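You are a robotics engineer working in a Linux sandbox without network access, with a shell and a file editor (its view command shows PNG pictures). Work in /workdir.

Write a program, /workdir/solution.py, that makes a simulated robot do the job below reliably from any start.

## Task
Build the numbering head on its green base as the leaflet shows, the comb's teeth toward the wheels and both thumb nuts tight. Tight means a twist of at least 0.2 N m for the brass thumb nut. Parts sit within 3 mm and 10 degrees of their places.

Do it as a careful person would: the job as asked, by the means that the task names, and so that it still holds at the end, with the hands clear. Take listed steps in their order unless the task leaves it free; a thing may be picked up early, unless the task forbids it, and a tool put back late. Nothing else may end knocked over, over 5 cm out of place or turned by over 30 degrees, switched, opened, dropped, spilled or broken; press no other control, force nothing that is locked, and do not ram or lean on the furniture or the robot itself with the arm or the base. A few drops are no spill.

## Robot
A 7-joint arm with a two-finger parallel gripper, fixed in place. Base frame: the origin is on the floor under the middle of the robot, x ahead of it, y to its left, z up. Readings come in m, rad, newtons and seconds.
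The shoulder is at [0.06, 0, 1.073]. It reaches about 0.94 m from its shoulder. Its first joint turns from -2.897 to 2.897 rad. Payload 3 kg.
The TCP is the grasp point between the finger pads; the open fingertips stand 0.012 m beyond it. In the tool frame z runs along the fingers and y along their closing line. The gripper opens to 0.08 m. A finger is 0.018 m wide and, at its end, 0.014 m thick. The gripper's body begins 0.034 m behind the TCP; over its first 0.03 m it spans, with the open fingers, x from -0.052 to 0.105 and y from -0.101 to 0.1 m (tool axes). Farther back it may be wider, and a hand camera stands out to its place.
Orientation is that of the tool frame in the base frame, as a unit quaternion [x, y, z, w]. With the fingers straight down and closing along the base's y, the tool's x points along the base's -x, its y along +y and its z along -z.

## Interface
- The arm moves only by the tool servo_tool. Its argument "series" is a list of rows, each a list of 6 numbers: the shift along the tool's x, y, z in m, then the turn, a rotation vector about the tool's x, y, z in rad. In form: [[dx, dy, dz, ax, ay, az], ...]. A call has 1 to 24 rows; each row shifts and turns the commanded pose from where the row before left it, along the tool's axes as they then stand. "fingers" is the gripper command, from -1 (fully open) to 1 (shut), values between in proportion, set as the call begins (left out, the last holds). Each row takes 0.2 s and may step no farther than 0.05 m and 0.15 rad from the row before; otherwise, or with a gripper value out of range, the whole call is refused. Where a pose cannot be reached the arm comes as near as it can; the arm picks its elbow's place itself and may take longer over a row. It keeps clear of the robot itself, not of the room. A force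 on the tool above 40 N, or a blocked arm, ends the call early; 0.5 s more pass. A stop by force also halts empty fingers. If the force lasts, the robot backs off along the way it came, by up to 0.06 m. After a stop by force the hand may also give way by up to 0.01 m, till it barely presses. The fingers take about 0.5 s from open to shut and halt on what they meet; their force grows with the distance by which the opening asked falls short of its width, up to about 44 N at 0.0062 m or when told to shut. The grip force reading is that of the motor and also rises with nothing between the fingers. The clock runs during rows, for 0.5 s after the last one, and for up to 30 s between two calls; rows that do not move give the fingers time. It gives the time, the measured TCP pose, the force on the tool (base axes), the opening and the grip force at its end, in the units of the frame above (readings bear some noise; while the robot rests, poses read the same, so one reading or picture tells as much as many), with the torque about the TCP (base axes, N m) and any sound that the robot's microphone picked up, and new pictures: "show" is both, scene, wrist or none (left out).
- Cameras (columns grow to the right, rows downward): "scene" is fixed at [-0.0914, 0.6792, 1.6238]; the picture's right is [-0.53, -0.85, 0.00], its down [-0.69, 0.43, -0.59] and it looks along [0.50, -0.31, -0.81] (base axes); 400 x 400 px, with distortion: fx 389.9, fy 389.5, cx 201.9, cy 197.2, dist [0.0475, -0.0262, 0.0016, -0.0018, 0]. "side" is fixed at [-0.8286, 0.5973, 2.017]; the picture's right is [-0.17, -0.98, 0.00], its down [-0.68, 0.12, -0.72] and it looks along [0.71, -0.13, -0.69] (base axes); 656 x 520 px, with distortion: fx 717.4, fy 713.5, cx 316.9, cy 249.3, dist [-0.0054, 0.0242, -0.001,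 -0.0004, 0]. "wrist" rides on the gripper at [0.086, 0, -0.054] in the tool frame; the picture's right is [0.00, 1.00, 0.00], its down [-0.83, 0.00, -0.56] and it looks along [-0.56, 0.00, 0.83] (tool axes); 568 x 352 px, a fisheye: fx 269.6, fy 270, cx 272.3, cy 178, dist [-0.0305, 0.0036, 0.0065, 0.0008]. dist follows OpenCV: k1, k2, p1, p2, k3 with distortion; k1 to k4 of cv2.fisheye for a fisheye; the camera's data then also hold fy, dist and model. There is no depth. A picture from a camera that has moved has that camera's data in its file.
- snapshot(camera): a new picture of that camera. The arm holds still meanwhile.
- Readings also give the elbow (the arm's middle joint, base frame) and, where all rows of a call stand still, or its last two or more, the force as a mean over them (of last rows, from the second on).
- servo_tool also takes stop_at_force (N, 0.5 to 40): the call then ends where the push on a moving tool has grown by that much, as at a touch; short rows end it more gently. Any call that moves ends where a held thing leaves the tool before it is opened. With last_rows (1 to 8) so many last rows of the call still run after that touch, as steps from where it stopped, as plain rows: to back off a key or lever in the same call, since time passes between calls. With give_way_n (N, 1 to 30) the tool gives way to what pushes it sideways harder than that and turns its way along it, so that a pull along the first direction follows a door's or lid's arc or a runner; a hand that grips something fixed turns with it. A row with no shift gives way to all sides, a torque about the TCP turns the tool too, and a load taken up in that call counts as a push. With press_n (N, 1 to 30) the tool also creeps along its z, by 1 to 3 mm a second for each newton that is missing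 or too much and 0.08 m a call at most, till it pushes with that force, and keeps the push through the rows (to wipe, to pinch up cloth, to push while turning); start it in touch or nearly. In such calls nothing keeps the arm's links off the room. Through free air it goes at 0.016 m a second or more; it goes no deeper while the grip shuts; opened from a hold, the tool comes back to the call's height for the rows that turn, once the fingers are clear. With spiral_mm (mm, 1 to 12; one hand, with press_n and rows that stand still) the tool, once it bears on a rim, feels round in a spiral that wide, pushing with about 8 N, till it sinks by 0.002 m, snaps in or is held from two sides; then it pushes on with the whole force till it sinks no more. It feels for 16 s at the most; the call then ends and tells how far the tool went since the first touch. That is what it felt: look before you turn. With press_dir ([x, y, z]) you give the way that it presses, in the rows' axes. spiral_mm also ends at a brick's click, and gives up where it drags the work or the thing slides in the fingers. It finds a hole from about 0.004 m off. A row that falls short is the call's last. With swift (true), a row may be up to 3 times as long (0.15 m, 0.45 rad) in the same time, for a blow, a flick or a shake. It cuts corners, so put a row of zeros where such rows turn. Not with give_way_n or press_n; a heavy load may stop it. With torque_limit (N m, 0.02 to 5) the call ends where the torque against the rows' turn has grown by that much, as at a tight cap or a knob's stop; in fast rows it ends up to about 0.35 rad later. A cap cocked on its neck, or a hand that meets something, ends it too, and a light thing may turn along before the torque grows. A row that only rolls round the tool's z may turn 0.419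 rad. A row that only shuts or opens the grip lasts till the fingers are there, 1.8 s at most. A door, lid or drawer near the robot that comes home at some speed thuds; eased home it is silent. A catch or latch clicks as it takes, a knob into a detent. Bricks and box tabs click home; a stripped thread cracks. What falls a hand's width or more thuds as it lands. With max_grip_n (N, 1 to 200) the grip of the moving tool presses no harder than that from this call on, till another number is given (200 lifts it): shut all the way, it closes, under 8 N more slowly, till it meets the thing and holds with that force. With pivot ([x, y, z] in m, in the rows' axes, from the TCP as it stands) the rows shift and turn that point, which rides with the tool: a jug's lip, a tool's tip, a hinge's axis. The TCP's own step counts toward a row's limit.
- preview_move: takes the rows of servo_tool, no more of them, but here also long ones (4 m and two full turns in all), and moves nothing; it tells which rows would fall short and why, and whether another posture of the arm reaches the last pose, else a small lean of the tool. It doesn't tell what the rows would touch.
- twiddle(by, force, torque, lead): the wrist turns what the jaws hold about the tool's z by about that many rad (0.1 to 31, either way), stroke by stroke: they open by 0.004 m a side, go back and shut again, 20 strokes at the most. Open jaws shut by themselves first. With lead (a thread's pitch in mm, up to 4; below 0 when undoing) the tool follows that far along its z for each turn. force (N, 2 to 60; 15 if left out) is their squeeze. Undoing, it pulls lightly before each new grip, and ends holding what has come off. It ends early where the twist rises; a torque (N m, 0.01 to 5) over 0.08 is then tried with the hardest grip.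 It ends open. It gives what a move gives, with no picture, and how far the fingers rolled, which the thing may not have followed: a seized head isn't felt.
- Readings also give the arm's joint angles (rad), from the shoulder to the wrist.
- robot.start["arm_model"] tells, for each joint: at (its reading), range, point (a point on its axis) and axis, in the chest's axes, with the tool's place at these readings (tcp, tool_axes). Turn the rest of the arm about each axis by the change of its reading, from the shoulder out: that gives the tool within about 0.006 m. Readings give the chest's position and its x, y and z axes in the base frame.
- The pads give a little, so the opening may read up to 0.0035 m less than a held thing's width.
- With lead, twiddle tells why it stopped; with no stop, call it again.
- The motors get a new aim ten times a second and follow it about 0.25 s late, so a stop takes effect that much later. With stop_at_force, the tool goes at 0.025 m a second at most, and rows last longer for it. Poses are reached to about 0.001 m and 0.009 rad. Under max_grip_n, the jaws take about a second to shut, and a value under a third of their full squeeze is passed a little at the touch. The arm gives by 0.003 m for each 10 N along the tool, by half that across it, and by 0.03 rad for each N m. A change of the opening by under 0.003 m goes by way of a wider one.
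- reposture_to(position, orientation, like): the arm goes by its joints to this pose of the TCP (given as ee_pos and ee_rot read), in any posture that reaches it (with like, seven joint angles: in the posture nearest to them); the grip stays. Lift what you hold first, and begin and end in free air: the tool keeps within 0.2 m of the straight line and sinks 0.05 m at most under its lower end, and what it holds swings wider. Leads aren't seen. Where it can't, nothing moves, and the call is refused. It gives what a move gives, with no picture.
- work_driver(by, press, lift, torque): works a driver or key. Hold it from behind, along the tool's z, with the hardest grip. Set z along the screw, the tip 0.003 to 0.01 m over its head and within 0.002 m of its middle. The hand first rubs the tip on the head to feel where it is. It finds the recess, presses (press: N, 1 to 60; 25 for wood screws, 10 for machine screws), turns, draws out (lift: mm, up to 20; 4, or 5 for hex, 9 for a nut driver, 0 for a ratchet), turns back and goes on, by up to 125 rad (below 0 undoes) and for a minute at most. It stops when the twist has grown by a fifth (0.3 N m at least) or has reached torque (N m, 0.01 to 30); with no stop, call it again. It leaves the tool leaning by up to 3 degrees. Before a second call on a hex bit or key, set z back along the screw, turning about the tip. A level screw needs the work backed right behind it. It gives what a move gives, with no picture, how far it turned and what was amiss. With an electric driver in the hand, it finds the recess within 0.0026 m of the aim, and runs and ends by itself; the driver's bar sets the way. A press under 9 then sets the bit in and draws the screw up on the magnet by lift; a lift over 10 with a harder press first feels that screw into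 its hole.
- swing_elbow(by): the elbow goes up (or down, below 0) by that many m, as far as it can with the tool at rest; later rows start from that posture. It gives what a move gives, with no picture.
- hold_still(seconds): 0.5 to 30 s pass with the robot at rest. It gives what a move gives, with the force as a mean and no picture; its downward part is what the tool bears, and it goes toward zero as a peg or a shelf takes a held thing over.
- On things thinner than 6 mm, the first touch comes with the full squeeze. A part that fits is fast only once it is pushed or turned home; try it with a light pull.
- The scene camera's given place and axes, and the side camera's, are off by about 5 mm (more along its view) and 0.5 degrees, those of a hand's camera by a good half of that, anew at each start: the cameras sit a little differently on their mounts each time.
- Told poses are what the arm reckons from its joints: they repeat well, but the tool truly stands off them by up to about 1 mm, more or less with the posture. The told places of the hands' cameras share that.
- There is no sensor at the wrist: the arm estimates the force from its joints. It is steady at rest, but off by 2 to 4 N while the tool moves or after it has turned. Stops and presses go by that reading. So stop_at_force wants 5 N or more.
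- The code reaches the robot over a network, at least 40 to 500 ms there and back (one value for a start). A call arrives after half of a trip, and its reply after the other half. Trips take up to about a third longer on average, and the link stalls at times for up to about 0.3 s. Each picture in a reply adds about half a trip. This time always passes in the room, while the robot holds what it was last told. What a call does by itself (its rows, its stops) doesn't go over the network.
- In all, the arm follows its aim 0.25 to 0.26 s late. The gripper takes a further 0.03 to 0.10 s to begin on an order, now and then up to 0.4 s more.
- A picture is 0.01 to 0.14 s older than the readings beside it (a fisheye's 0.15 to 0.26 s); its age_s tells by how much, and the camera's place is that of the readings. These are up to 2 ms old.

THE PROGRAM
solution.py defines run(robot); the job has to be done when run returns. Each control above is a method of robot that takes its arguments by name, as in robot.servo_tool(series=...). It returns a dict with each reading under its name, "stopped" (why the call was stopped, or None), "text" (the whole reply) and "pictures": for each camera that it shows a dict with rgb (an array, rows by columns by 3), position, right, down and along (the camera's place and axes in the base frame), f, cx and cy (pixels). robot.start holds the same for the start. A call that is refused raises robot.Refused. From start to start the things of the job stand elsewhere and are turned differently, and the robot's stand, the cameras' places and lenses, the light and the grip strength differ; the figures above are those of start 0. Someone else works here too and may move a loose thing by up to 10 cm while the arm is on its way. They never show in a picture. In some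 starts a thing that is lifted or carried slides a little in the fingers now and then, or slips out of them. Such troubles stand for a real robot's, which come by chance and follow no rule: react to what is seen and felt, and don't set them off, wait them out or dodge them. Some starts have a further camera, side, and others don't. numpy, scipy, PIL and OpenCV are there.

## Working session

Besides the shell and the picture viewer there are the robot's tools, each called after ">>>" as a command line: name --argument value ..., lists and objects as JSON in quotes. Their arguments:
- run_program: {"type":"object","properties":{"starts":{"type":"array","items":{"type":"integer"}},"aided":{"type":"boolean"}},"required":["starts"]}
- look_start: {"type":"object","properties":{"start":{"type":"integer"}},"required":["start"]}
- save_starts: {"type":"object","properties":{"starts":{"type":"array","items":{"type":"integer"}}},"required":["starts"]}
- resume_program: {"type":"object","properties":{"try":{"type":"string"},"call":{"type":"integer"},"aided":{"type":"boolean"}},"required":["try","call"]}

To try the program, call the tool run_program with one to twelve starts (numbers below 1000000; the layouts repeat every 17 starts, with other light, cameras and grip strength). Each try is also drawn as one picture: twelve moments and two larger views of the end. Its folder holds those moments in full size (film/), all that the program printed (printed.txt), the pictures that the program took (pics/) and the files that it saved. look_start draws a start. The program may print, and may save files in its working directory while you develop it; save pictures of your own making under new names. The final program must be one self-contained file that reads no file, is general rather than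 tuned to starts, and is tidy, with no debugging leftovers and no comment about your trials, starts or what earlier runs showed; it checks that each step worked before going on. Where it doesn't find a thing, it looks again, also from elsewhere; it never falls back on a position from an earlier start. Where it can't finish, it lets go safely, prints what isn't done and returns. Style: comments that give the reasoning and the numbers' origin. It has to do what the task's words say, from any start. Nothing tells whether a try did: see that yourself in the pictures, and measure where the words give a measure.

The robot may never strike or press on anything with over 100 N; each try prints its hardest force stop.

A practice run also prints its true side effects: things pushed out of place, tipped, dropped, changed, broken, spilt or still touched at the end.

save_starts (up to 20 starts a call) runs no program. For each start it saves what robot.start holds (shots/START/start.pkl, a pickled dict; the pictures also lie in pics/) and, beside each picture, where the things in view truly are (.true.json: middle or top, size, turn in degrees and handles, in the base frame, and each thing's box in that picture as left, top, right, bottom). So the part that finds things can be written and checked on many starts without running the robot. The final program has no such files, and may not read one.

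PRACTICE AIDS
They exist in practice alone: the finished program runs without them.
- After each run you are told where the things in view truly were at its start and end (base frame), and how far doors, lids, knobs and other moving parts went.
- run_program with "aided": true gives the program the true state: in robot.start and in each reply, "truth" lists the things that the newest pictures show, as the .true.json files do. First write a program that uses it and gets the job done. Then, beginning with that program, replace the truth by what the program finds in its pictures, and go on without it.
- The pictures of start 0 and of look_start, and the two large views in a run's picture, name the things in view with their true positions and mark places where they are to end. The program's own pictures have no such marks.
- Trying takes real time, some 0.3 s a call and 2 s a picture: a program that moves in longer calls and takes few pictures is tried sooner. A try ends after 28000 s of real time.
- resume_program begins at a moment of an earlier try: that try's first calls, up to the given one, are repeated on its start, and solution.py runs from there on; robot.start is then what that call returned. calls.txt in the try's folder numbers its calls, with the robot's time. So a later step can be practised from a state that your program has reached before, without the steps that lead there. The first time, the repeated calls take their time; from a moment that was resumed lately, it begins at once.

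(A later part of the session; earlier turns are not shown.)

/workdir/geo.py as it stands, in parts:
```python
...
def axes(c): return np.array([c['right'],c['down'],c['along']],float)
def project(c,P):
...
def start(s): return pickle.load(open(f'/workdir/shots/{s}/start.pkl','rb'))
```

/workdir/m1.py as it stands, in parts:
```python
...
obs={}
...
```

View /workdir/view/a.png

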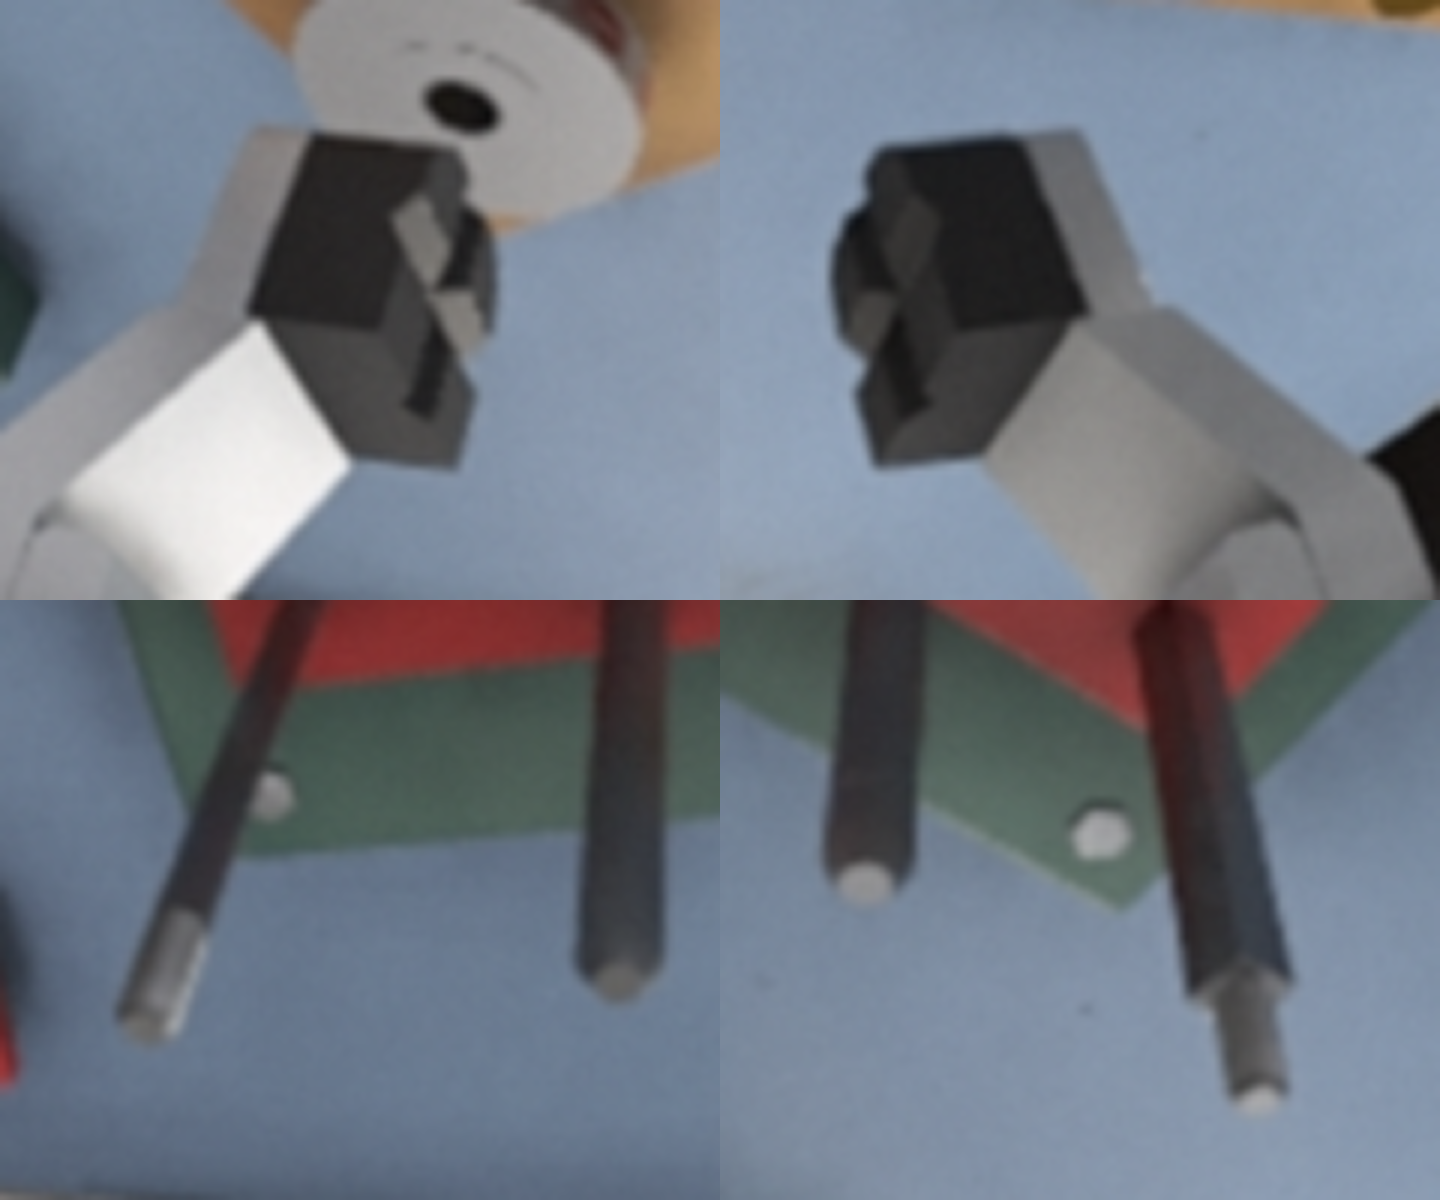

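```bash
cd /workdir; cat >> m1.py <<'EOF'
def corr(c,d):
    A=axes(c); c=dict(c); c['position']=np.asarray(c['position'])+d[:3]@A
    A2=Rot.from_rotvec(d[3:]).as_matrix().T@A; c['right'],c['down'],c['along']=A2; return c
keys=list(obs)
def res(x):
    d=x[:6]; r=[d[:3]/0.003,d[3:]/0.005]
    for i,k in enumerate(keys):
        for c,uv in obs[k]: r.append((project(corr(c,d),x[6+3*i:9+3*i])-uv)/0.4)
    return np.concatenate(r)
o=least_squares(res,np.r_[np.zeros(6),np.concatenate([P[k] for k in keys])],x_scale=1e-3,loss='soft_l1')
print(o.x[:6].round(4),np.std(o.fun)*.4, np.sqrt(np.diag(np.linalg.inv(o.jac.T@o.jac)))[:9].round(4))
P={k:o.x[6+3*i:9+3*i] for i,k in enumerate(keys)}
for k in keys: print(k,P[k].round(4))
for a,b in ['AB','CD','AD','BC','ab','cd','ad','bc',('Ts','Tr'),('Ts','Tm')]: print(a,b,np.linalg.norm((P[a]-P[b])[:2]).round(4))
print(np.mean([P[k] for k in 'ABCD'],0),np.mean([P[k] for k in 'abcd'],0))
EOF
python3 m1.py | tail -24; python3 -c "
from geo import *
ims=[]
for s in range(16):
    a=start(s)['pictures']['wrist']['rgb'][240:320,120:200,::-1]
    a=cv2.resize(a,None,fx=4,fy=4,interpolation=cv2.INTER_CUBIC); cv2.drawMarker(a,(100,50),(0,0,255)); ims.append(a)
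cv2.imwrite('view/a.png',np.vstack([np.hstack(ims[i:i+4]) for i in range(0,16,4)]))
"
```

```text
Ts Tm 0.0429
[-0.002   0.0016  0.0007 -0.0056  0.0001 -0.0006] 0.7375726326287511 [0.0006 0.0036 0.0031 0.006  0.0035 0.0044 0.0024 0.0007 0.0089]
A [0.3706 0.4118 0.7708]
B [0.453  0.3289 0.7717]
C [0.502  0.3783 0.7726]
Ts [0.4079 0.4247 0.8561]
Tm [0.4372 0.3949 0.8543]
Tr [0.4659 0.3658 0.8562]
a [0.3863 0.4241 0.774 ]
b [0.4648 0.3446 0.7748]
c [0.4869 0.3654 0.7765]
d [0.4074 0.4453 0.7771]
D [0.4208 0.4612 0.7711]
A B 0.1169
C D 0.116
A D 0.0704
B C 0.0696
a b 0.1117
c d 0.1127
a d 0.0298
b c 0.0303
Ts Tr 0.0826
Ts Tm 0.0418
[0.43658477 0.39505556 0.77155964] [0.43636543 0.39483394 0.77559698]
```

View /workdir/view/a.png

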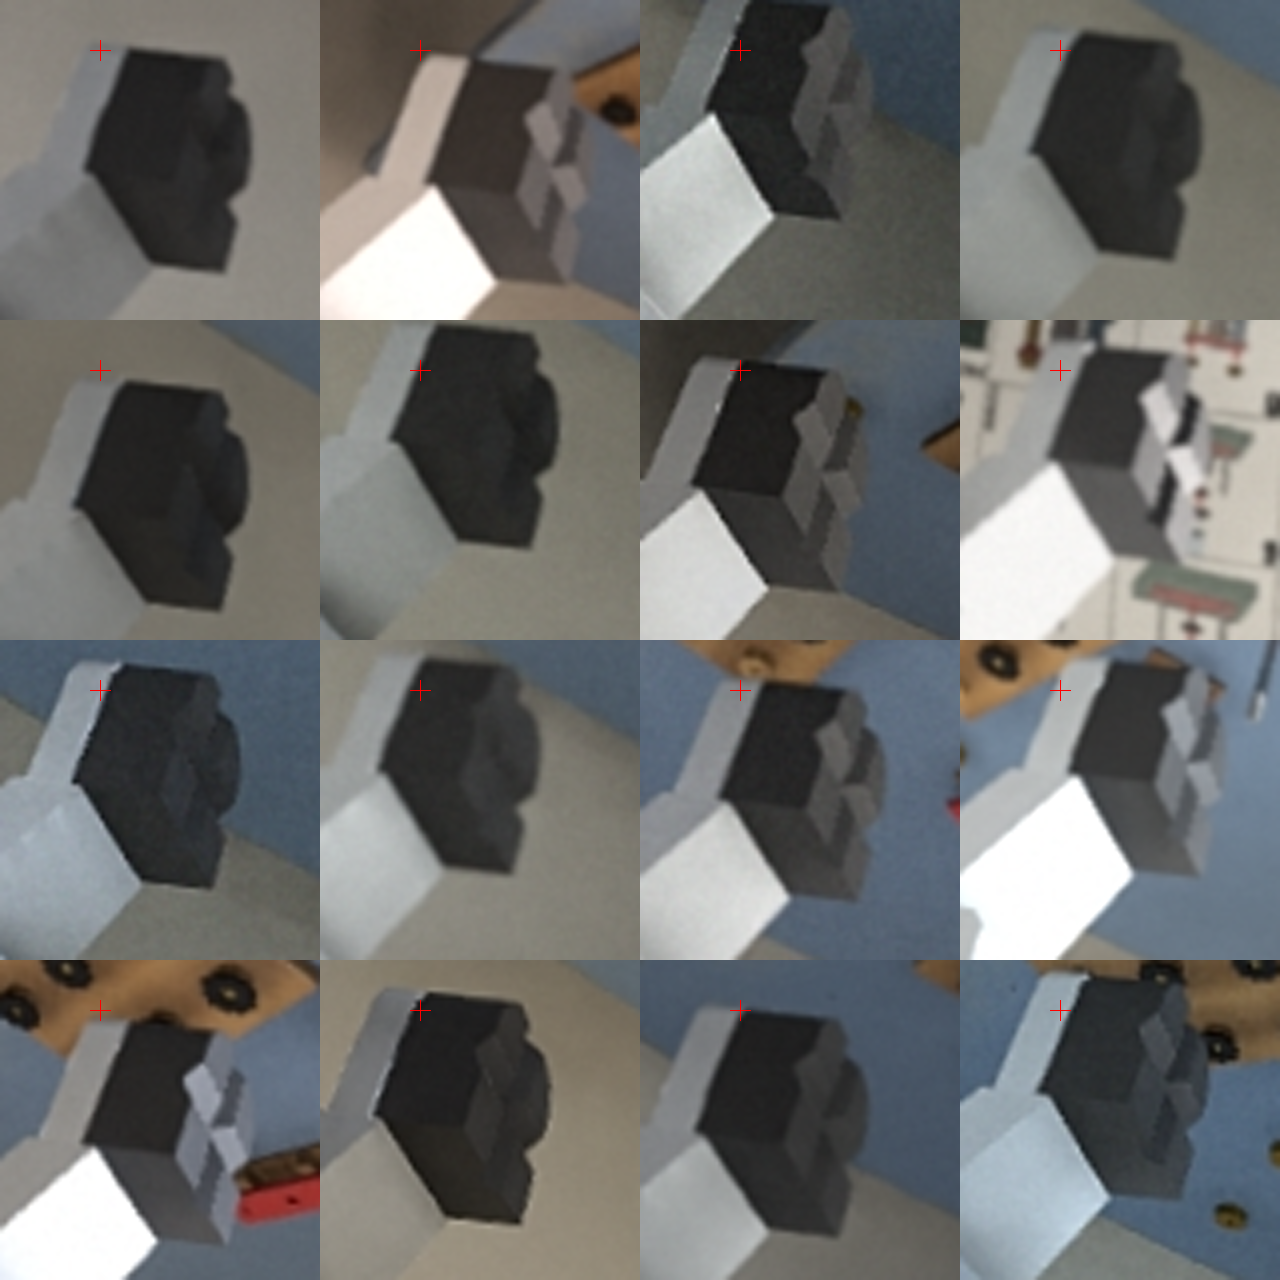

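>>> save_starts --starts '[17,18,19,20,21,22,23,24,25,26,27,28,29,30,31,32,33,34,35,36]'

```text
shots/17: start.pkl, pics/000_scene.true.json, pics/000_wrist.true.json, pics/000_side.true.json
shots/18: start.pkl, pics/000_scene.true.json, pics/000_wrist.true.json, pics/000_side.true.json
shots/19: start.pkl, pics/000_scene.true.json, pics/000_wrist.true.json, pics/000_side.true.json
shots/20: start.pkl, pics/000_scene.true.json, pics/000_wrist.true.json, pics/000_side.true.json
shots/21: start.pkl, pics/000_scene.true.json, pics/000_wrist.true.json, pics/000_side.true.json
shots/22: start.pkl, pics/000_scene.true.json, pics/000_wrist.true.json, pics/000_side.true.json
shots/23: start.pkl, pics/000_scene.true.json, pics/000_wrist.true.json, pics/000_side.true.json
shots/24: start.pkl, pics/000_scene.true.json, pics/000_wrist.true.json, pics/000_side.true.json
shots/25: start.pkl, pics/000_scene.true.json, pics/000_wrist.true.json, pics/000_side.true.json
shots/26: start.pkl, pics/000_scene.true.json, pics/000_wrist.true.json, pics/000_side.true.json
shots/27: start.pkl, pics/000_scene.true.json, pics/000_wrist.true.json, pics/000_side.true.json
shots/28: start.pkl, pics/000_scene.true.json, pics/000_wrist.true.json, pics/000_side.true.json
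shots/29: start.pkl, pics/000_scene.true.json, pics/000_wrist.true.json, pics/000_side.true.json
shots/30: start.pkl, pics/000_scene.true.json, pics/000_wrist.true.json, pics/000_side.true.json
shots/31: start.pkl, pics/000_scene.true.json, pics/000_wrist.true.json, pics/000_side.true.json
shots/32: start.pkl, pics/000_scene.true.json, pics/000_wrist.true.json, pics/000_side.true.json
shots/33: start.pkl, pics/000_scene.true.json, pics/000_wrist.true.json, pics/000_side.true.json
shots/34: start.pkl, pics/000_scene.true.json, pics/000_wrist.true.json, pics/000_side.true.json
shots/35: start.pkl, pics/000_scene.true.json, pics/000_wrist.true.json, pics/000_side.true.json
shots/36: start.pkl, pics/000_scene.true.json, pics/000_wrist.true.json, pics/000_side.true.json
```

>>> save_starts --starts '[37,38,39,40,41,42,43,44,45,46,47,48,49,50,51,52,53,54,55,56]'

```text
shots/37: start.pkl, pics/000_scene.true.json, pics/000_wrist.true.json, pics/000_side.true.json
shots/38: start.pkl, pics/000_scene.true.json, pics/000_wrist.true.json, pics/000_side.true.json
shots/39: start.pkl, pics/000_scene.true.json, pics/000_wrist.true.json, pics/000_side.true.json
shots/40: start.pkl, pics/000_scene.true.json, pics/000_wrist.true.json, pics/000_side.true.json
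shots/41: start.pkl, pics/000_scene.true.json, pics/000_wrist.true.json, pics/000_side.true.json
shots/42: start.pkl, pics/000_scene.true.json, pics/000_wrist.true.json, pics/000_side.true.json
shots/43: start.pkl, pics/000_scene.true.json, pics/000_wrist.true.json, pics/000_side.true.json
shots/44: start.pkl, pics/000_scene.true.json, pics/000_wrist.true.json, pics/000_side.true.json
shots/45: start.pkl, pics/000_scene.true.json, pics/000_wrist.true.json, pics/000_side.true.json
shots/46: start.pkl, pics/000_scene.true.json, pics/000_wrist.true.json, pics/000_side.true.json
shots/47: start.pkl, pics/000_scene.true.json, pics/000_wrist.true.json, pics/000_side.true.json
shots/48: start.pkl, pics/000_scene.true.json, pics/000_wrist.true.json, pics/000_side.true.json
shots/49: start.pkl, pics/000_scene.true.json, pics/000_wrist.true.json, pics/000_side.true.json
shots/50: start.pkl, pics/000_scene.true.json, pics/000_wrist.true.json, pics/000_side.true.json
shots/51: start.pkl, pics/000_scene.true.json, pics/000_wrist.true.json, pics/000_side.true.json
shots/52: start.pkl, pics/000_scene.true.json, pics/000_wrist.true.json, pics/000_side.true.json
shots/53: start.pkl, pics/000_scene.true.json, pics/000_wrist.true.json, pics/000_side.true.json
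shots/54: start.pkl, pics/000_scene.true.json, pics/000_wrist.true.json, pics/000_side.true.json
shots/55: start.pkl, pics/000_scene.true.json, pics/000_wrist.true.json, pics/000_side.true.json
shots/56: start.pkl, pics/000_scene.true.json, pics/000_wrist.true.json, pics/000_side.true.json
```

```bash
cd /workdir; python3 -c "
from geo import *
for s in (0,17,34,51,1,18,35,52):
    st=start(s); d=json.load(open(f'shots/{s}/pics/000_scene.true.json'))['things']
    print(s,st['ee_pos'],st['pictures']['scene']['position'],st['pictures']['scene']['f'],list(st['pictures']),st['pictures']['wrist']['f'],[(t['centre'],t['yaw']) for t in d if 'comb' in t['name']])
print([s for s in range(57) if 'side' not in start(s)['pictures']])
ims=[cv2.resize(start(s)['pictures']['scene']['rgb'][...,::-1],(240,240),interpolation=cv2.INTER_AREA) for s in range(17,57)]
cv2.imwrite('view/a.png',np.vstack([np.hstack(ims[i:i+8]) for i in range(0,40,8)]))
S=pickle.load(open('runs/003_start0/shots.pkl','rb'))
for tag,r,l in S[8:16]:
    c=r['pictures']['wrist']; R=Rot.from_quat(l['ee_rot']).as_matrix()
    print(tag,(R.T@(c['position']-l['ee_pos'])).round(4),(axes(c)@R).round(4).ravel(),c['age_s'])
"
```

```text
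0 [0.3914, -0.0386, 1.1067] [-0.0914  0.6792  1.6238] 389.9 ['scene', 'wrist', 'side'] 269.6 [([0.425, 0.75, 0.775], 95.0)]
17 [0.508, 0.0071, 1.0865] [-0.1728  0.4969  1.6173] 367.6 ['scene', 'wrist', 'side'] 269.6 [([0.425, 0.75, 0.775], 95.0)]
34 [0.4376, 0.2104, 1.086] [-0.7706  0.7206  2.043 ] 534.5 ['scene', 'wrist', 'side'] 269.6 [([0.425, 0.75, 0.775], 95.0)]
51 [0.3734, -0.0269, 1.0829] [-0.1391  0.5381  1.635 ] 355.3 ['scene', 'wrist', 'side'] 269.6 [([0.425, 0.75, 0.775], 95.0)]
1 [-0.0724, 0.4798, 1.1391] [ 0.4263 -0.0554  1.5764] 336.6 ['scene', 'wrist', 'side'] 269.6 [([0.423, 0.623, 0.775], 56.0)]
18 [0.3972, 0.1201, 1.1095] [-0.4458  0.8117  1.4117] 441.7 ['scene', 'wrist', 'side'] 269.6 [([0.423, 0.623, 0.775], 56.0)]
35 [-0.0634, 0.4952, 1.1065] [ 0.4795 -0.0042  1.6052] 358.0 ['scene', 'wrist', 'side'] 269.6 [([0.423, 0.623, 0.775], 56.0)]
52 [0.351, 0.2894, 1.0858] [-0.2924  0.7615  1.6163] 445.4 ['scene', 'wrist', 'side'] 269.6 [([0.423, 0.623, 0.775], 56.0)]
[]
leaf0.5_0.8 [ 0.0866  0.002  -0.0536] [ 1.500e-03  1.000e+00  3.000e-04 -8.279e-01  1.400e-03 -5.609e-01
 -5.609e-01  7.000e-04  8.279e-01] 0.216
leaf0.2_0.8 [ 0.0869  0.0013 -0.0531] [ 5.000e-04  1.000e+00 -3.000e-04 -8.264e-01  3.000e-04 -5.633e-01
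 -5.632e-01  5.000e-04  8.263e-01] 0.194
base38 [ 0.086   0.0011 -0.0534] [-5.000e-04  1.000e+00  3.400e-03 -8.278e-01  1.500e-03 -5.609e-01
 -5.610e-01 -3.200e-03  8.279e-01] 0.206
base-10 [ 0.0874  0.0008 -0.0535] [ 0.0015  1.      0.0025 -0.8275  0.0027 -0.5616 -0.5616 -0.0012  0.8274] 0.225
base-52 [ 0.0868  0.0003 -0.0535] [ 0.001   0.9999  0.0026 -0.8257  0.0022 -0.5641 -0.5641 -0.0016  0.8257] 0.211
base80 [ 0.0857  0.0012 -0.0529] [-2.000e-03  1.000e+00  1.000e-04 -8.277e-01 -1.600e-03 -5.609e-01
 -5.610e-01 -1.200e-03  8.278e-01] 0.205
base128 [ 0.0849  0.0005 -0.0533] [-1.2000e-03  1.0001e+00 -7.0000e-04 -8.2780e-01 -1.4000e-03 -5.6110e-01
 -5.6120e-01 -1.0000e-04  8.2780e-01] 0.214
wheel [ 0.0864  0.0011 -0.0526] [-1.0000e-03  1.0001e+00  2.2000e-03 -8.2670e-01  5.0000e-04 -5.6260e-01
 -5.6270e-01 -2.4000e-03  8.2670e-01] 0.225
```

View /workdir/view/a.png

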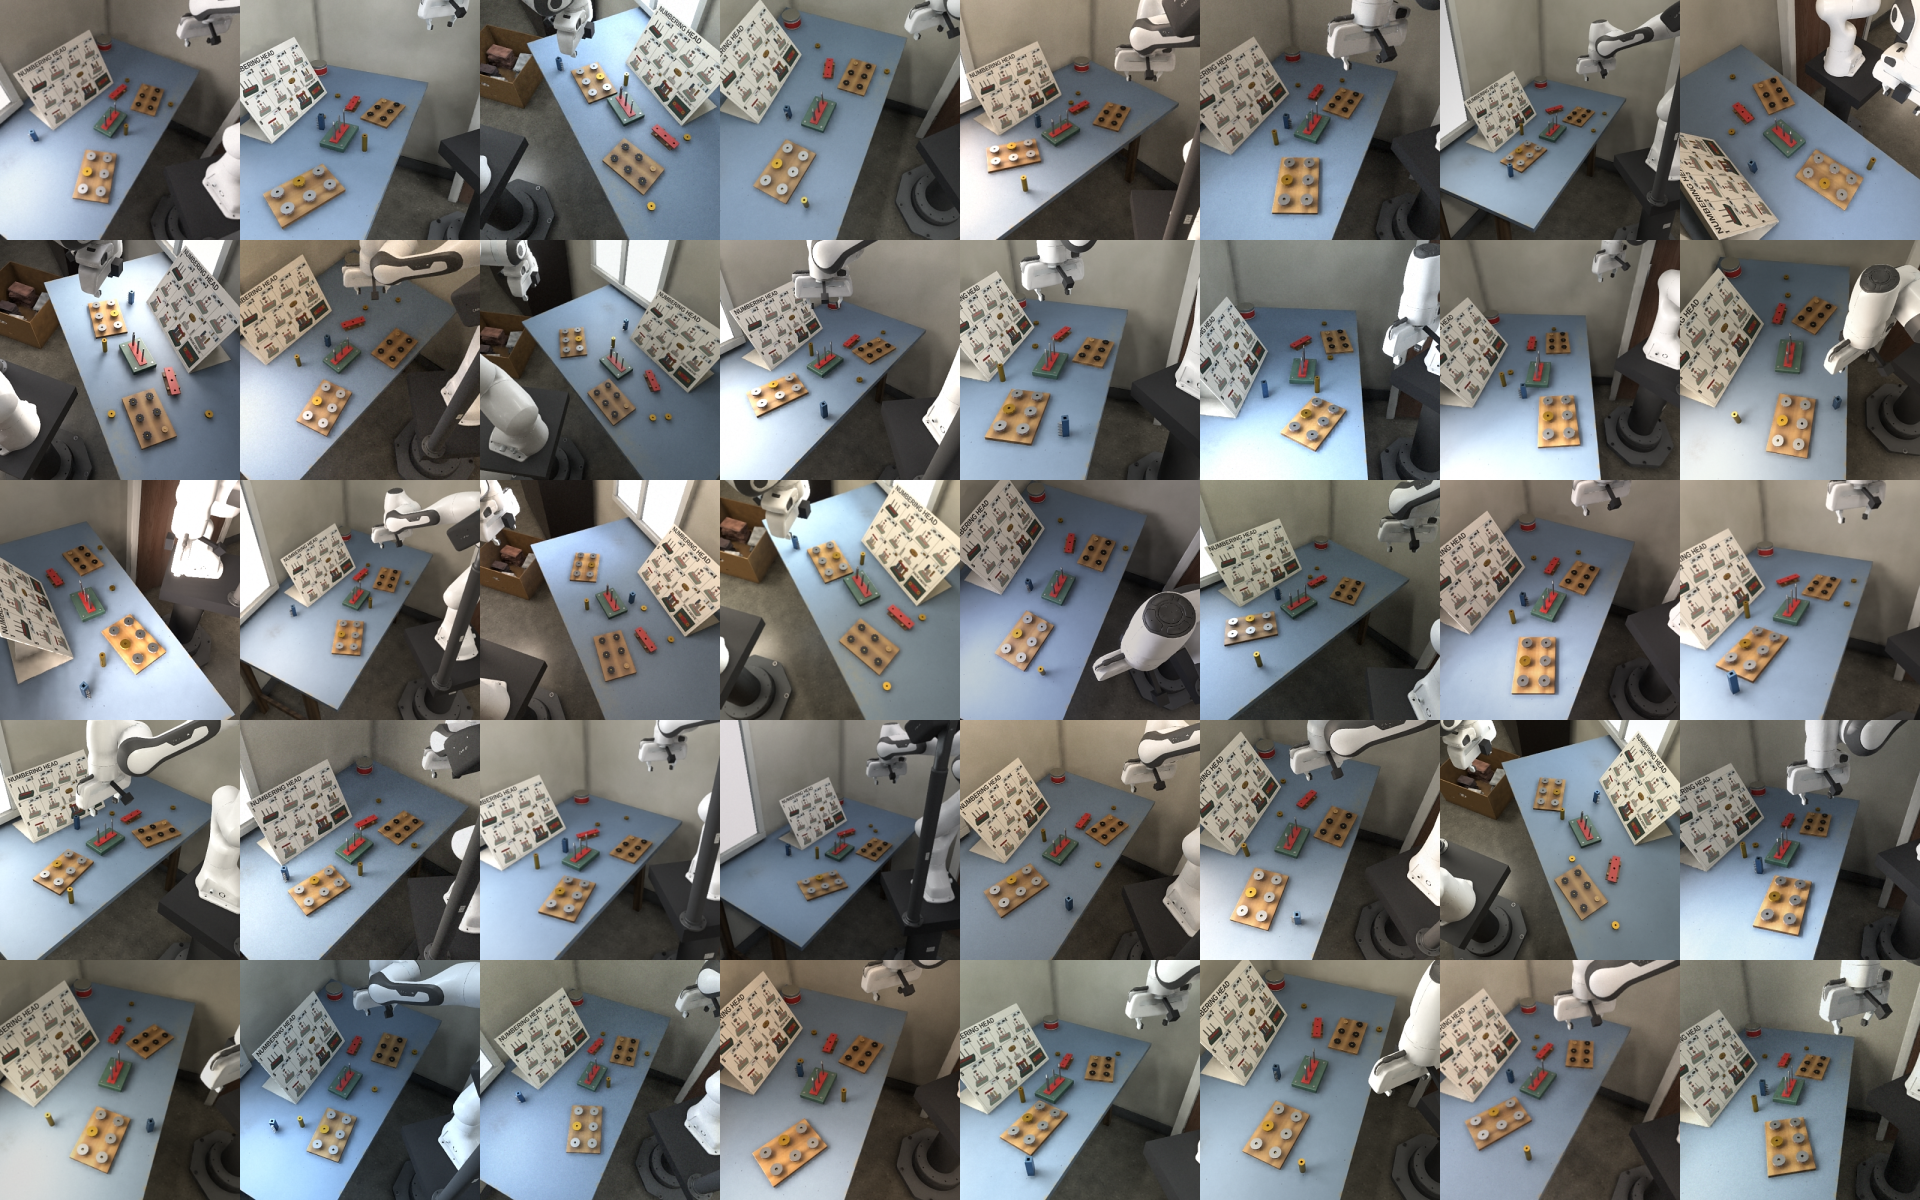

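```bash
cd /workdir; cat > t_base.py <<'EOF'
from geo import *
import time
def topview(c,centre,half,res,z,img=None):
    n=int(round(half/res)); g=np.arange(-n,n+1)*res
    X,Y=np.meshgrid(centre[0]+g,centre[1]+g)
    uv=project(c,np.stack([X,Y,np.full_like(X,z)],-1)).astype(np.float32)
    h,w=c['rgb'].shape[:2]
    ok=(uv[...,0]>=0)&(uv[...,0]<=w-1)&(uv[...,1]>=0)&(uv[...,1]<=h-1)&((np.stack([X,Y,np.full_like(X,z)],-1)-c['position'])@c['along']>0)
    return cv2.remap(c['rgb'].astype(np.float32) if img is None else img,uv[...,0],uv[...,1],cv2.INTER_LINEAR),ok,X,Y
def find_base(c):
    res=0.004
    im,ok,X,Y=topview(c,(0.2,0.1),0.8,res,0.766)
    L=np.log(im+12)
    red=np.clip((L[...,0]-L[...,1]-0.35)/0.3,0,1)*np.clip((L[...,2]-L[...,1]+0.45)/0.2,0,1)*ok
    green=np.clip(2*L[...,1]-L[...,0]-L[...,2],-0.1,0.5)*ok*(L[...,0]-L[...,1]<0.1)
    blue=np.clip(L[...,2]-L[...,0],-0.3,0.5)*ok
    g=np.arange(-30,31)*res; U,V=np.meshgrid(g,g); best=[]
    for yaw in np.radians(np.arange(0,180,7.5)):
        u=abs(U*np.cos(yaw)+V*np.sin(yaw)); v=abs(-U*np.sin(yaw)+V*np.cos(yaw))
        bar=(u<0.056)&(v<0.014); rim=(u<0.068)&(v<0.044)&(v>0.02); out=(u<0.095)&(v<0.075)&((u>0.08)|(v>0.06))
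        f=lambda a,k: cv2.filter2D(a.astype(np.float32),-1,(k/k.sum()).astype(np.float32))
        s=np.maximum(f(red,bar)-f(red,rim),0)*np.maximum(f(green,rim)-f(green,out),0)
        best.append(s)
    best=np.array(best); k,i,j=np.unravel_index(best.argmax(),best.shape)
    m=best.max(0); sc=m[i,j]; m[np.hypot(X-X[i,j],Y-Y[i,j])<0.08]=0
    return X[i,j],Y[i,j],k*7.5,sc,m.max()
if __name__=='__main__':
  out={}
  for s in range(57):
    st=start(s); r=[find_base(st['pictures'][n]) for n in ('scene','side')]
    out.setdefault(s%17,[]).append(r)
  for k,v in out.items():
    print(k,' | '.join('%.3f %.3f %3.0f %.2f %.2f'%x[0] for x in v),'   side',' | '.join('%.3f %.3f %.2f'%(x[1][0],x[1][1],x[1][3]) for x in v[:2]))
EOF
time python3 t_base.py
```

```text
0 0.428 0.400 135 0.22 0.03 | 0.432 0.412 135 0.25 0.03 | 0.456 0.396 135 0.23 0.03 | 0.424 0.388 135 0.23 0.03    side 0.436 0.396 0.21 | 0.436 0.392 0.25
1 0.320 0.572 135 0.06 0.03 | 0.320 0.576 135 0.20 0.04 | 0.324 0.576 135 0.21 0.02 | 0.312 0.576 135 0.25 0.03    side 0.320 0.580 0.26 | 0.316 0.588 0.19
2 0.504 0.464 135 0.27 0.03 | 0.520 0.460 135 0.03 0.02 | 0.504 0.452 135 0.21 0.02 | 0.488 0.472 135 0.23 0.04    side 0.508 0.464 0.24 | 0.508 0.460 0.21
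3 0.436 0.536 135 0.22 0.03 | 0.428 0.540 135 0.23 0.03 | 0.448 0.536 135 0.26 0.03 | 0.444 0.532 135 0.25 0.04    side 0.436 0.532 0.20 | 0.436 0.532 0.22
4 0.464 0.512 135 0.25 0.03 | 0.464 0.508 135 0.20 0.04 | 0.492 0.520 135 0.17 0.05 | 0.480 0.500 135 0.23 0.03    side 0.476 0.492 0.21 | 0.464 0.508 0.22
5 0.316 0.500 135 0.20 0.03 | 0.320 0.504 135 0.25 0.03 | 0.336 0.512 135 0.27 0.03 | 0.320 0.508 135 0.23 0.04    side 0.324 0.516 0.21 | 0.328 0.500 0.14
6 0.428 0.476 135 0.22 0.05 | 0.424 0.476 135 0.20 0.03 | 0.440 0.472 135 0.21 0.04    side 0.444 0.464 0.13 | 0.436 0.468 0.22
7 0.532 0.116  90 0.08 0.02 | 0.540 0.120  90 0.25 0.03 | 0.532 0.140  90 0.21 0.03    side 0.536 0.128 0.24 | 0.544 0.112 0.14
8 0.336 0.440 135 0.22 0.04 | 0.328 0.428 135 0.06 0.02 | 0.320 0.432 135 0.26 0.03    side 0.328 0.440 0.23 | 0.328 0.436 0.27
9 0.252 0.512 135 0.25 0.03 | 0.268 0.508 135 0.23 0.03 | 0.244 0.512 135 0.19 0.04    side 0.256 0.496 0.26 | 0.256 0.500 0.25
10 0.372 0.392 135 0.18 0.02 | 0.676 0.372 135 0.03 0.03 | 0.368 0.424 135 0.18 0.03    side 0.368 0.396 0.22 | 0.360 0.396 0.21
11 0.392 0.416 135 0.10 0.02 | 0.408 0.432 135 0.21 0.04 | 0.404 0.436 135 0.23 0.03    side 0.408 0.432 0.22 | 0.380 0.444 0.20
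12 0.388 0.440 135 0.21 0.03 | 0.392 0.444 135 0.21 0.04 | 0.400 0.440 135 0.23 0.03    side 0.400 0.428 0.16 | 0.408 0.428 0.10
13 0.404 0.496 135 0.24 0.03 | 0.384 0.512 135 0.19 0.03 | 0.400 0.504 135 0.19 0.02    side 0.388 0.504 0.19 | 0.408 0.496 0.15
14 0.328 0.576 135 0.25 0.03 | 0.324 0.580 135 0.21 0.03 | 0.328 0.584 135 0.23 0.04    side 0.336 0.568 0.22 | 0.336 0.576 0.24
15 0.432 0.544 135 0.20 0.03 | 0.424 0.548 135 0.23 0.03 | 0.444 0.540 135 0.28 0.04    side 0.428 0.536 0.21 | 0.428 0.552 0.20
16 0.436 0.404 135 0.21 0.04 | 0.432 0.404 135 0.25 0.03 | 0.424 0.408 135 0.23 0.02    side 0.428 0.404 0.20 | 0.428 0.392 0.26
real	1m12.839s
user	1m12.330s
sys	0m0.721s
```

```bash
cd /workdir; cat > solution.py <<'EOF'
import numpy as np, pickle, time
from scipy.spatial.transform import Rotation as Rot
CAM=np.array([0.0862,0,-0.0533]); ALONG=np.array([-0.5625,0,0.8268])
def ori(yaw,pitch=0,roll=0):
    return Rot.from_euler('z',yaw,degrees=True).as_matrix()@np.diag([-1.,1,-1])@Rot.from_euler('yx',[pitch,roll],degrees=True).as_matrix()
class Arm:
    def __init__(s,robot):
        s.r=robot; s.last=robot.start; s.shots=[]
    def pose(s): return np.array(s.last['ee_pos']),Rot.from_quat(s.last['ee_rot']).as_matrix()
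    def rows(s,p,R,step=0.04,ang=0.13):
        p0,R0=s.pose(); rv=Rot.from_matrix(R0.T@R).as_rotvec()
        n=int(max(1,np.ceil(np.linalg.norm(p-p0)/step),np.ceil(np.linalg.norm(rv)/ang)))
        return [list(map(float,np.r_[(R0@Rot.from_rotvec(rv*i/n).as_matrix()).T@(p-p0)/n,rv/n])) for i in range(n)]
    def go(s,p,R,still=0,**k):
        p=np.array(p,float)
        rows=s.rows(p,R)+[[0]*6]*still
        for i in range(0,len(rows),24):
            s.last=s.r.servo_tool(series=rows[i:i+24],**k)
        s.say('go',p,R)
    def say(s,w,p,R):
        p1,R1=s.pose()
        print(w,np.round(p,4),'err',((p1-p)*1e3).round(1),Rot.from_matrix(R1@R.T).as_rotvec().round(4),s.last['stopped'],s.last['t'],s.last['joint angles'],s.last['wrist_force'],s.last['torque'])
    def snap(s,tag):
        r=s.r.snapshot(camera='wrist')
        s.shots.append((tag,r,s.last))
        return r
def look(target,R,dist):
    return np.array(target)-R@(CAM+ALONG*dist)
def run(robot):
    a=Arm(robot)
    B=np.array([0.4365,0.395,0.80])
    R=ori(45); p=np.r_[B[:2],0.90]
    a.go([0.42,0.2,1.0],R)
    a.go(p,R)
    for i in range(3):
        a.last=robot.servo_tool(series=[[0]*6]); a.say('zero',p,R)
    a.last=robot.hold_still(seconds=1); a.say('hold',p,R)
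    for i in range(4): a.go(p,R)
    for i in range(6):
        a.last=robot.servo_tool(series=[[0.0003,0,0,0,0,0]]); a.say('x.3',p,R)
    for i in range(6):
        a.last=robot.servo_tool(series=[[-0.0003,0,0,0,0,0]]); a.say('-x.3',p,R)
    for i in range(4):
        a.last=robot.servo_tool(series=[[0,0,0.001,0,0,0]]); a.say('z1',p,R)
    for i in range(4):
        a.last=robot.servo_tool(series=[[0,0,0,0,0.004,0]]); a.say('ry',p,R)
    for i,(y,pi,ro,d) in enumerate([(45,0,0,.19),(45,30,0,.2),(45,-20,0,.2),(45,10,25,.2),(45,10,-25,.2),(0,0,0,.19),(-45,0,0,.19),(-45,25,0,.24),(45,20,0,.3),(90,0,0,.19),(135,0,0,.19),(135,25,0,.24),(180,10,0,.2),(225,0,0,.19),(135,0,0,.25),(45,0,0,.16)]):
        R=ori(y,pi,ro); p=look(B,R,d); p[2]=max(p[2],0.89)
        a.go(p,R,still=2); a.snap(f'c{i}')
        if i<2:
            a.last=robot.hold_still(seconds=1); a.say('hold',p,R); a.snap(f'c{i}b')
    for f in (-0.5,0,0.5,1):
        a.last=robot.servo_tool(series=[[0]*6]*4,fingers=f); print(f,a.last['opening'],a.last['grip_force']); a.snap(f'f{f}')
    print(robot.preview_move(series=[[-0.6,0,0,0,0,0]]))
    pickle.dump(a.shots,open('shots.pkl','wb'))
EOF
```

```text
(no output)
```

>>> run_program --starts '[0]' --aided true

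```text
start 0: the program ran to its end; ended at 76 s after 75 calls; force stops 0; side effects: none; picture: runs/006_start0/film.png
truly, at the start (base frame, m): black ratchet middle [0.469, 0.184, 0.763], turned -34.0 degrees; steel number wheel middle [0.115, 0.501, 0.765], turned -22.0 degrees; black ratchet middle [0.522, 0.148, 0.763], turned -21.0 degrees; steel number wheel middle [0.18, 0.475, 0.765], turned 50.0 degrees; black ratchet middle [0.575, 0.111, 0.763], turned -8.0 degrees; steel number wheel middle [0.245, 0.449, 0.765], turned 122.0 degrees; black ratchet middle [0.505, 0.236, 0.763], turned 5.0 degrees; steel number wheel middle [0.141, 0.566, 0.765], turned -166.0 degrees; black ratchet middle [0.558, 0.2, 0.763], turned 18.0 degrees; steel number wheel middle [0.271, 0.514, 0.765], turned -94.0 degrees; brass letter wheel middle [0.206, 0.54, 0.765], turned -22.0 degrees; blue pawl comb middle [0.425, 0.75, 0.775], turned 95.0 degrees; brass sleeve middle [0.361, 0.338, 0.775], turned 53.0 degrees; red top plate middle [0.619, 0.317, 0.759], turned -53.0 degrees; brass thumb nut middle [0.478, 0.072, 0.747], turned -31.0 degrees; brass thumb nut middle [0.698, 0.245, 0.747], turned -7.0 degrees
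truly, at the end (base frame, m): black ratchet middle [0.469, 0.184, 0.763], turned -34.0 degrees; steel number wheel middle [0.115, 0.501, 0.765], turned -22.0 degrees; black ratchet middle [0.522, 0.148, 0.763], turned -21.0 degrees; steel number wheel middle [0.18, 0.475, 0.765], turned 50.0 degrees; black ratchet middle [0.575, 0.111, 0.763], turned -8.0 degrees; steel number wheel middle [0.245, 0.449, 0.765], turned 122.0 degrees; black ratchet middle [0.505, 0.236, 0.763], turned 5.0 degrees; steel number wheel middle [0.141, 0.566, 0.765], turned -166.0 degrees; black ratchet middle [0.558, 0.2, 0.763], turned 18.0 degrees; steel number wheel middle [0.271, 0.514, 0.765], turned -94.0 degrees; brass letter wheel middle [0.206, 0.54, 0.765], turned -22.0 degrees; blue pawl comb middle [0.425, 0.75, 0.775], turned 95.0 degrees; brass sleeve middle [0.361, 0.338, 0.775], turned 53.0 degrees; red top plate middle [0.619, 0.317, 0.759], turned -53.0 degrees; brass thumb nut middle [0.478, 0.072, 0.747], turned -31.0 degrees; brass thumb nut middle [0.698, 0.245, 0.747], turned -7.0 degrees
hort': 'row 1 (row 1: the arm is stretched; short by 0.334 m and 0.0 rad; no clear posture reaches the last pose from here)', 'truth': [{'name': 'black ratchet', 'centre': [0.469, 0.184, 0.763], 'size': [0.031, 0.027, 0.004], 'yaw': -34.0, 'tilt': 0, 'foot_top_z': [0.761, 0.765]}, {'name': 'steel number wheel', 'centre': [0.115, 0.501, 0.765], 'size': [0.038, 0.036, 0.008], 'yaw': -22.0, 'tilt': 0, 'foot_top_z': [0.761, 0.769]}, {'name': 'black ratchet', 'centre': [0.522, 0.148, 0.763], 'size': [0.031, 0.027, 0.004], 'yaw': -21.0, 'tilt': 0, 'foot_top_z': [0.761, 0.765]}, {'name': 'steel number wheel', 'centre': [0.18, 0.475, 0.765], 'size': [0.038, 0.036, 0.008], 'yaw': 50.0, 'tilt':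 0, 'foot_top_z': [0.761, 0.769]}, {'name': 'black ratchet', 'centre': [0.575, 0.111, 0.763], 'size': [0.031, 0.027, 0.004], 'yaw': -8.0, 'tilt': 0, 'foot_top_z': [0.761, 0.765]}, {'name': 'steel number wheel', 'centre': [0.245, 0.449, 0.765], 'size': [0.038, 0.036, 0.008], 'yaw': 122.0, 'tilt': 0, 'foot_top_z': [0.761, 0.769]}, {'name': 'black ratchet', 'centre': [0.505, 0.236, 0.763], 'size': [0.031, 0.027, 0.004], 'yaw': 5.0, 'tilt': 0, 'foot_top_z': [0.761, 0.765]}, {'name': 'steel number wheel', 'centre': [0.141, 0.566, 0.765], 'size': [0.038, 0.036, 0.008], 'yaw': -166.0, 'tilt': 0, 'foot_top_z': [0.761, 0.769]}, {'name': 'black ratchet', 'centre': [0.558, 0.2, 0.763], 'size': [0.031, 0.027, 0.004], 'yaw': 18.0, 'tilt': 0, 'foot_top_z': [0.761, 0.765]}, {'name': 'steel number wheel', 'centre': [0.271, 0.514, 0.765], 'size': [0.038, 0.036, 0.008], 'yaw': -94.0, 'tilt': 0, 'foot_top_z': [0.761, 0.769]}, {'name': 'brass letter wheel', 'centre': [0.206, 0.54, 0.765], 'size': [0.038, 0.036, 0.008], 'yaw': -22.0, 'tilt': 0, 'foot_top_z': [0.761, 0.769]}, {'name': 'blue pawl comb', 'centre': [0.425, 0.75, 0.775], 'size': [0.032, 0.02, 0.07], 'yaw': 95.0, 'tilt': 0, 'foot_top_z': [0.74, 0.81]}, {'name': 'brass sleeve', 'centre': [0.361, 0.338, 0.775], 'size': [0.02, 0.02, 0.07], 'yaw': 53.0, 'tilt': 0, 'foot_top_z': [0.74, 0.81]}, {'name': 'red top plate', 'centre': [0.619, 0.317, 0.759], 'size': [0.116, 0.032, 0.006], 'yaw': -53.0, 'tilt': 0, 'foot_top_z': [0.756, 0.762]}, {'name': 'brass thumb nut', 'centre': [0.478, 0.072, 0.747], 'size': [0.027, 0.027, 0.014], 'yaw': -31.0, 'tilt': 0, 'foot_top_z': [0.74, 0.754]}, {'name': 'brass thumb nut', 'centre': [0.698, 0.245, 0.747], 'size': [0.027, 0.027, 0.014], 'yaw': -7.0, 'tilt': 0, 'foot_top_z': [0.74, 0.754]}], 'pictures':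 {}}
```

```bash
cd /workdir; cat $(ls -d runs/*/ | tail -1)printed.txt | cut -c1-600 | head -30
```

```text
go [0.42 0.2  1.  ] err [-0.5  0.3 -0.2] [-0.0029 -0.0034  0.0023] None 2.0 [0.354, -0.318, 0.157, 2.608, 0.059, 0.848, -0.323] [0.9, -0.6, 1.1] [-0.05, 0.22, 0.02]
go [0.4365 0.395  0.9   ] err [0.3 0.  1. ] [ 0.0029  0.0034 -0.004 ] None 3.7 [0.494, 0.258, 0.312, 2.232, -0.119, 0.667, 0.108] [0.8, -1.4, 1.5] [0.09, 0.24, -0.1]
zero [0.4365 0.395  0.9   ] err [ 0.8 -0.6  0.7] [ 0.0074  0.0031 -0.004 ] None 4.5 [0.492, 0.257, 0.312, 2.236, -0.115, 0.663, 0.105] [0.3, -0.3, 0.8] [-0.04, 0.19, -0.1]
zero [0.4365 0.395  0.9   ] err [ 0.8 -0.6  0.8] [ 0.0074  0.0031 -0.004 ] None 5.3 [0.492, 0.257, 0.312, 2.236, -0.115, 0.663, 0.105] [0.4, -0.1, 1.1] [-0.05, 0.22, -0.09]
zero [0.4365 0.395  0.9   ] err [ 0.8 -0.6  0.7] [ 0.0074  0.0031 -0.004 ] None 6.0 [0.492, 0.257, 0.312, 2.236, -0.115, 0.663, 0.105] [0.9, -0.1, 1.2] [-0.06, 0.27, -0.11]
hold [0.4365 0.395  0.9   ] err [ 0.8 -0.6  0.7] [ 0.0074  0.0031 -0.004 ] None 7.6 [0.492, 0.257, 0.312, 2.236, -0.115, 0.663, 0.105] [0.8, -0.3, 1.4] [-0.02, 0.27, -0.12]
go [0.4365 0.395  0.9   ] err [0.1 1.  0.8] [-0.0071  0.0014  0.0076] None 8.4 [0.501, 0.26, 0.311, 2.227, -0.133, 0.675, 0.113] [-0.3, -0.4, -1.2] [0.03, 0.13, -0.07]
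go [0.4365 0.395  0.9   ] err [-0.3  0.1 -0.1] [ 0.0023 -0.0055 -0.004 ] None 9.1 [0.499, 0.257, 0.309, 2.238, -0.129, 0.658, 0.119] [1.5, 0.9, 0.0] [-0.12, 0.41, -0.07]
go [0.4365 0.395  0.9   ] err [ 0.6 -0.5 -0.2] [ 0.0048  0.0041 -0.004 ] None 9.9 [0.492, 0.258, 0.312, 2.236, -0.117, 0.661, 0.106] [0.0, 0.7, -0.3] [-0.04, 0.25, -0.08]
go [0.4365 0.395  0.9   ] err [-0.8  0.6 -0.2] [-0.0071  0.0014  0.0068] None 10.7 [0.499, 0.258, 0.311, 2.231, -0.133, 0.672, 0.113] [-0.2, 2.0, -0.2] [-0.14, 0.13, -0.01]
x.3 [0.4365 0.395  0.9   ] err [-0.7  0.6 -0.2] [-0.0045  0.0003  0.005 ] None 11.4 [0.499, 0.26, 0.311, 2.231, -0.133, 0.672, 0.113] [0.0, 2.5, 0.1] [-0.22, 0.16, 0.0]
x.3 [0.4365 0.395  0.9   ] err [-0.7  0.6 -0.2] [-0.0045  0.0003  0.005 ] None 12.2 [0.499, 0.26, 0.311, 2.231, -0.133, 0.672, 0.113] [-0.2, 2.2, 0.4] [-0.17, 0.13, 0.0]
x.3 [0.4365 0.395  0.9   ] err [-1.2 -0.6 -0.1] [-0.0045  0.0003  0.005 ] None 13.0 [0.499, 0.257, 0.311, 2.234, -0.131, 0.67, 0.112] [0.0, 2.7, 1.2] [-0.25, 0.16, -0.03]
x.3 [0.4365 0.395  0.9   ] err [-1.2 -0.5 -0.1] [-0.0045  0.0003  0.005 ] None 13.8 [0.499, 0.257, 0.311, 2.234, -0.131, 0.67, 0.112] [-0.1, 2.5, 1.5] [-0.21, 0.17, -0.03]
x.3 [0.4365 0.395  0.9   ] err [-1.2 -0.5 -0.1] [-0.0045  0.0003  0.005 ] None 14.5 [0.499, 0.257, 0.311, 2.234, -0.131, 0.67, 0.112] [0.1, 2.6, 1.4] [-0.23, 0.18, -0.02]
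x.3 [0.4365 0.395  0.9   ] err [-1.7 -1.3 -0.2] [-0.0045  0.0003  0.005 ] None 15.3 [0.497, 0.255, 0.311, 2.238, -0.131, 0.668, 0.112] [0.6, 2.8, 0.3] [-0.24, 0.23, -0.03]
-x.3 [0.4365 0.395  0.9   ] err [-1.7 -1.2 -0.2] [-0.0045  0.0003  0.005 ] None 16.1 [0.497, 0.255, 0.311, 2.238, -0.131, 0.668, 0.112] [0.9, 3.0, 0.3] [-0.28, 0.29, -0.02]
-x.3 [0.4365 0.395  0.9   ] err [-1.3 -0.5  0. ] [-0.0045  0.0003  0.005 ] None 16.9 [0.499, 0.257, 0.311, 2.234, -0.131, 0.67, 0.112] [0.5, 1.7, 0.7] [-0.18, 0.21, -0.02]
-x.3 [0.4365 0.395  0.9   ] err [-1.2 -0.5  0. ] [-0.0045  0.0003  0.005 ] None 17.7 [0.499, 0.257, 0.311, 2.234, -0.131, 0.67, 0.112] [0.4, 1.7, 0.8] [-0.16, 0.21, -0.02]
-x.3 [0.4365 0.395  0.9   ] err [-1.2 -0.5  0. ] [-0.0045  0.0003  0.005 ] None 18.4 [0.499, 0.257, 0.311, 2.234, -0.131, 0.67, 0.112] [0.3, 1.5, 0.7] [-0.14, 0.19, -0.01]
-x.3 [0.4365 0.395  0.9   ] err [-1.   0.   0.1] [-0.0045  0.0003  0.005 ] None 19.2 [0.499, 0.258, 0.311, 2.232, -0.133, 0.672, 0.113] [0.8, 1.6, 0.0] [-0.09, 0.24, -0.01]
-x.3 [0.4365 0.395  0.9   ] err [-0.8  0.   0.2] [-0.0045  0.0003  0.005 ] None 20.0 [0.499, 0.258, 0.311, 2.232, -0.131, 0.672, 0.113] [0.4, 1.4, 0.0] [-0.09, 0.19, -0.03]
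z1 [0.4365 0.395  0.9   ] err [-0.7  0.1 -1. ] [-0.0045  0.0003  0.005 ] None 20.7 [0.499, 0.26, 0.311, 2.232, -0.133, 0.67, 0.113] [0.2, 1.3, -0.5] [-0.07, 0.18, 0.01]
z1 [0.4365 0.395  0.9   ] err [-0.7  0.  -2. ] [-0.0045  0.0003  0.005 ] None 21.6 [0.499, 0.262, 0.309, 2.232, -0.134, 0.667, 0.113] [0.6, 1.4, -1.0] [-0.1, 0.2, 0.07]
z1 [0.4365 0.395  0.9   ] err [-0.6  0.1 -3. ] [-0.0045  0.0003  0.005 ] None 22.4 [0.501, 0.265, 0.309, 2.232, -0.134, 0.665, 0.115] [0.4, 1.4, -0.9] [-0.14, 0.18, 0.09]
z1 [0.4365 0.395  0.9   ] err [-0.7  0.  -4. ] [-0.0045  0.0003  0.005 ] None 23.2 [0.501, 0.267, 0.309, 2.232, -0.136, 0.663, 0.117] [1.0, 1.0, 0.1] [-0.08, 0.21, 0.11]
ry [0.4365 0.395  0.9   ] err [-0.7 -0.1 -3.9] [-0.0045  0.0003  0.005 ] None 23.9 [0.501, 0.267, 0.309, 2.232, -0.136, 0.663, 0.117] [1.0, 0.8, -0.2] [-0.05, 0.22, 0.11]
ry [0.4365 0.395  0.9   ] err [-0.7  0.  -3.9] [-0.0045  0.0003  0.005 ] None 24.7 [0.501, 0.267, 0.309, 2.232, -0.136, 0.663, 0.115] [1.2, 0.8, -0.3] [-0.05, 0.24, 0.1]
ry [0.4365 0.395  0.9   ] err [-0.8  0.  -4.1] [-0.0131  0.0054  0.005 ] None 25.5 [0.503, 0.269, 0.309, 2.225, -0.138, 0.675, 0.119] [0.7, 0.3, -1.1] [0.0, 0.14, 0.03]
ry [0.4365 0.395  0.9   ] err [-0.7  0.1 -3.9] [-0.0131  0.0054  0.005 ] None 26.2 [0.503, 0.269, 0.309, 2.225, -0.138, 0.675, 0.119] [0.8, 0.3, -1.0] [-0.03, 0.14, 0.02]
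```

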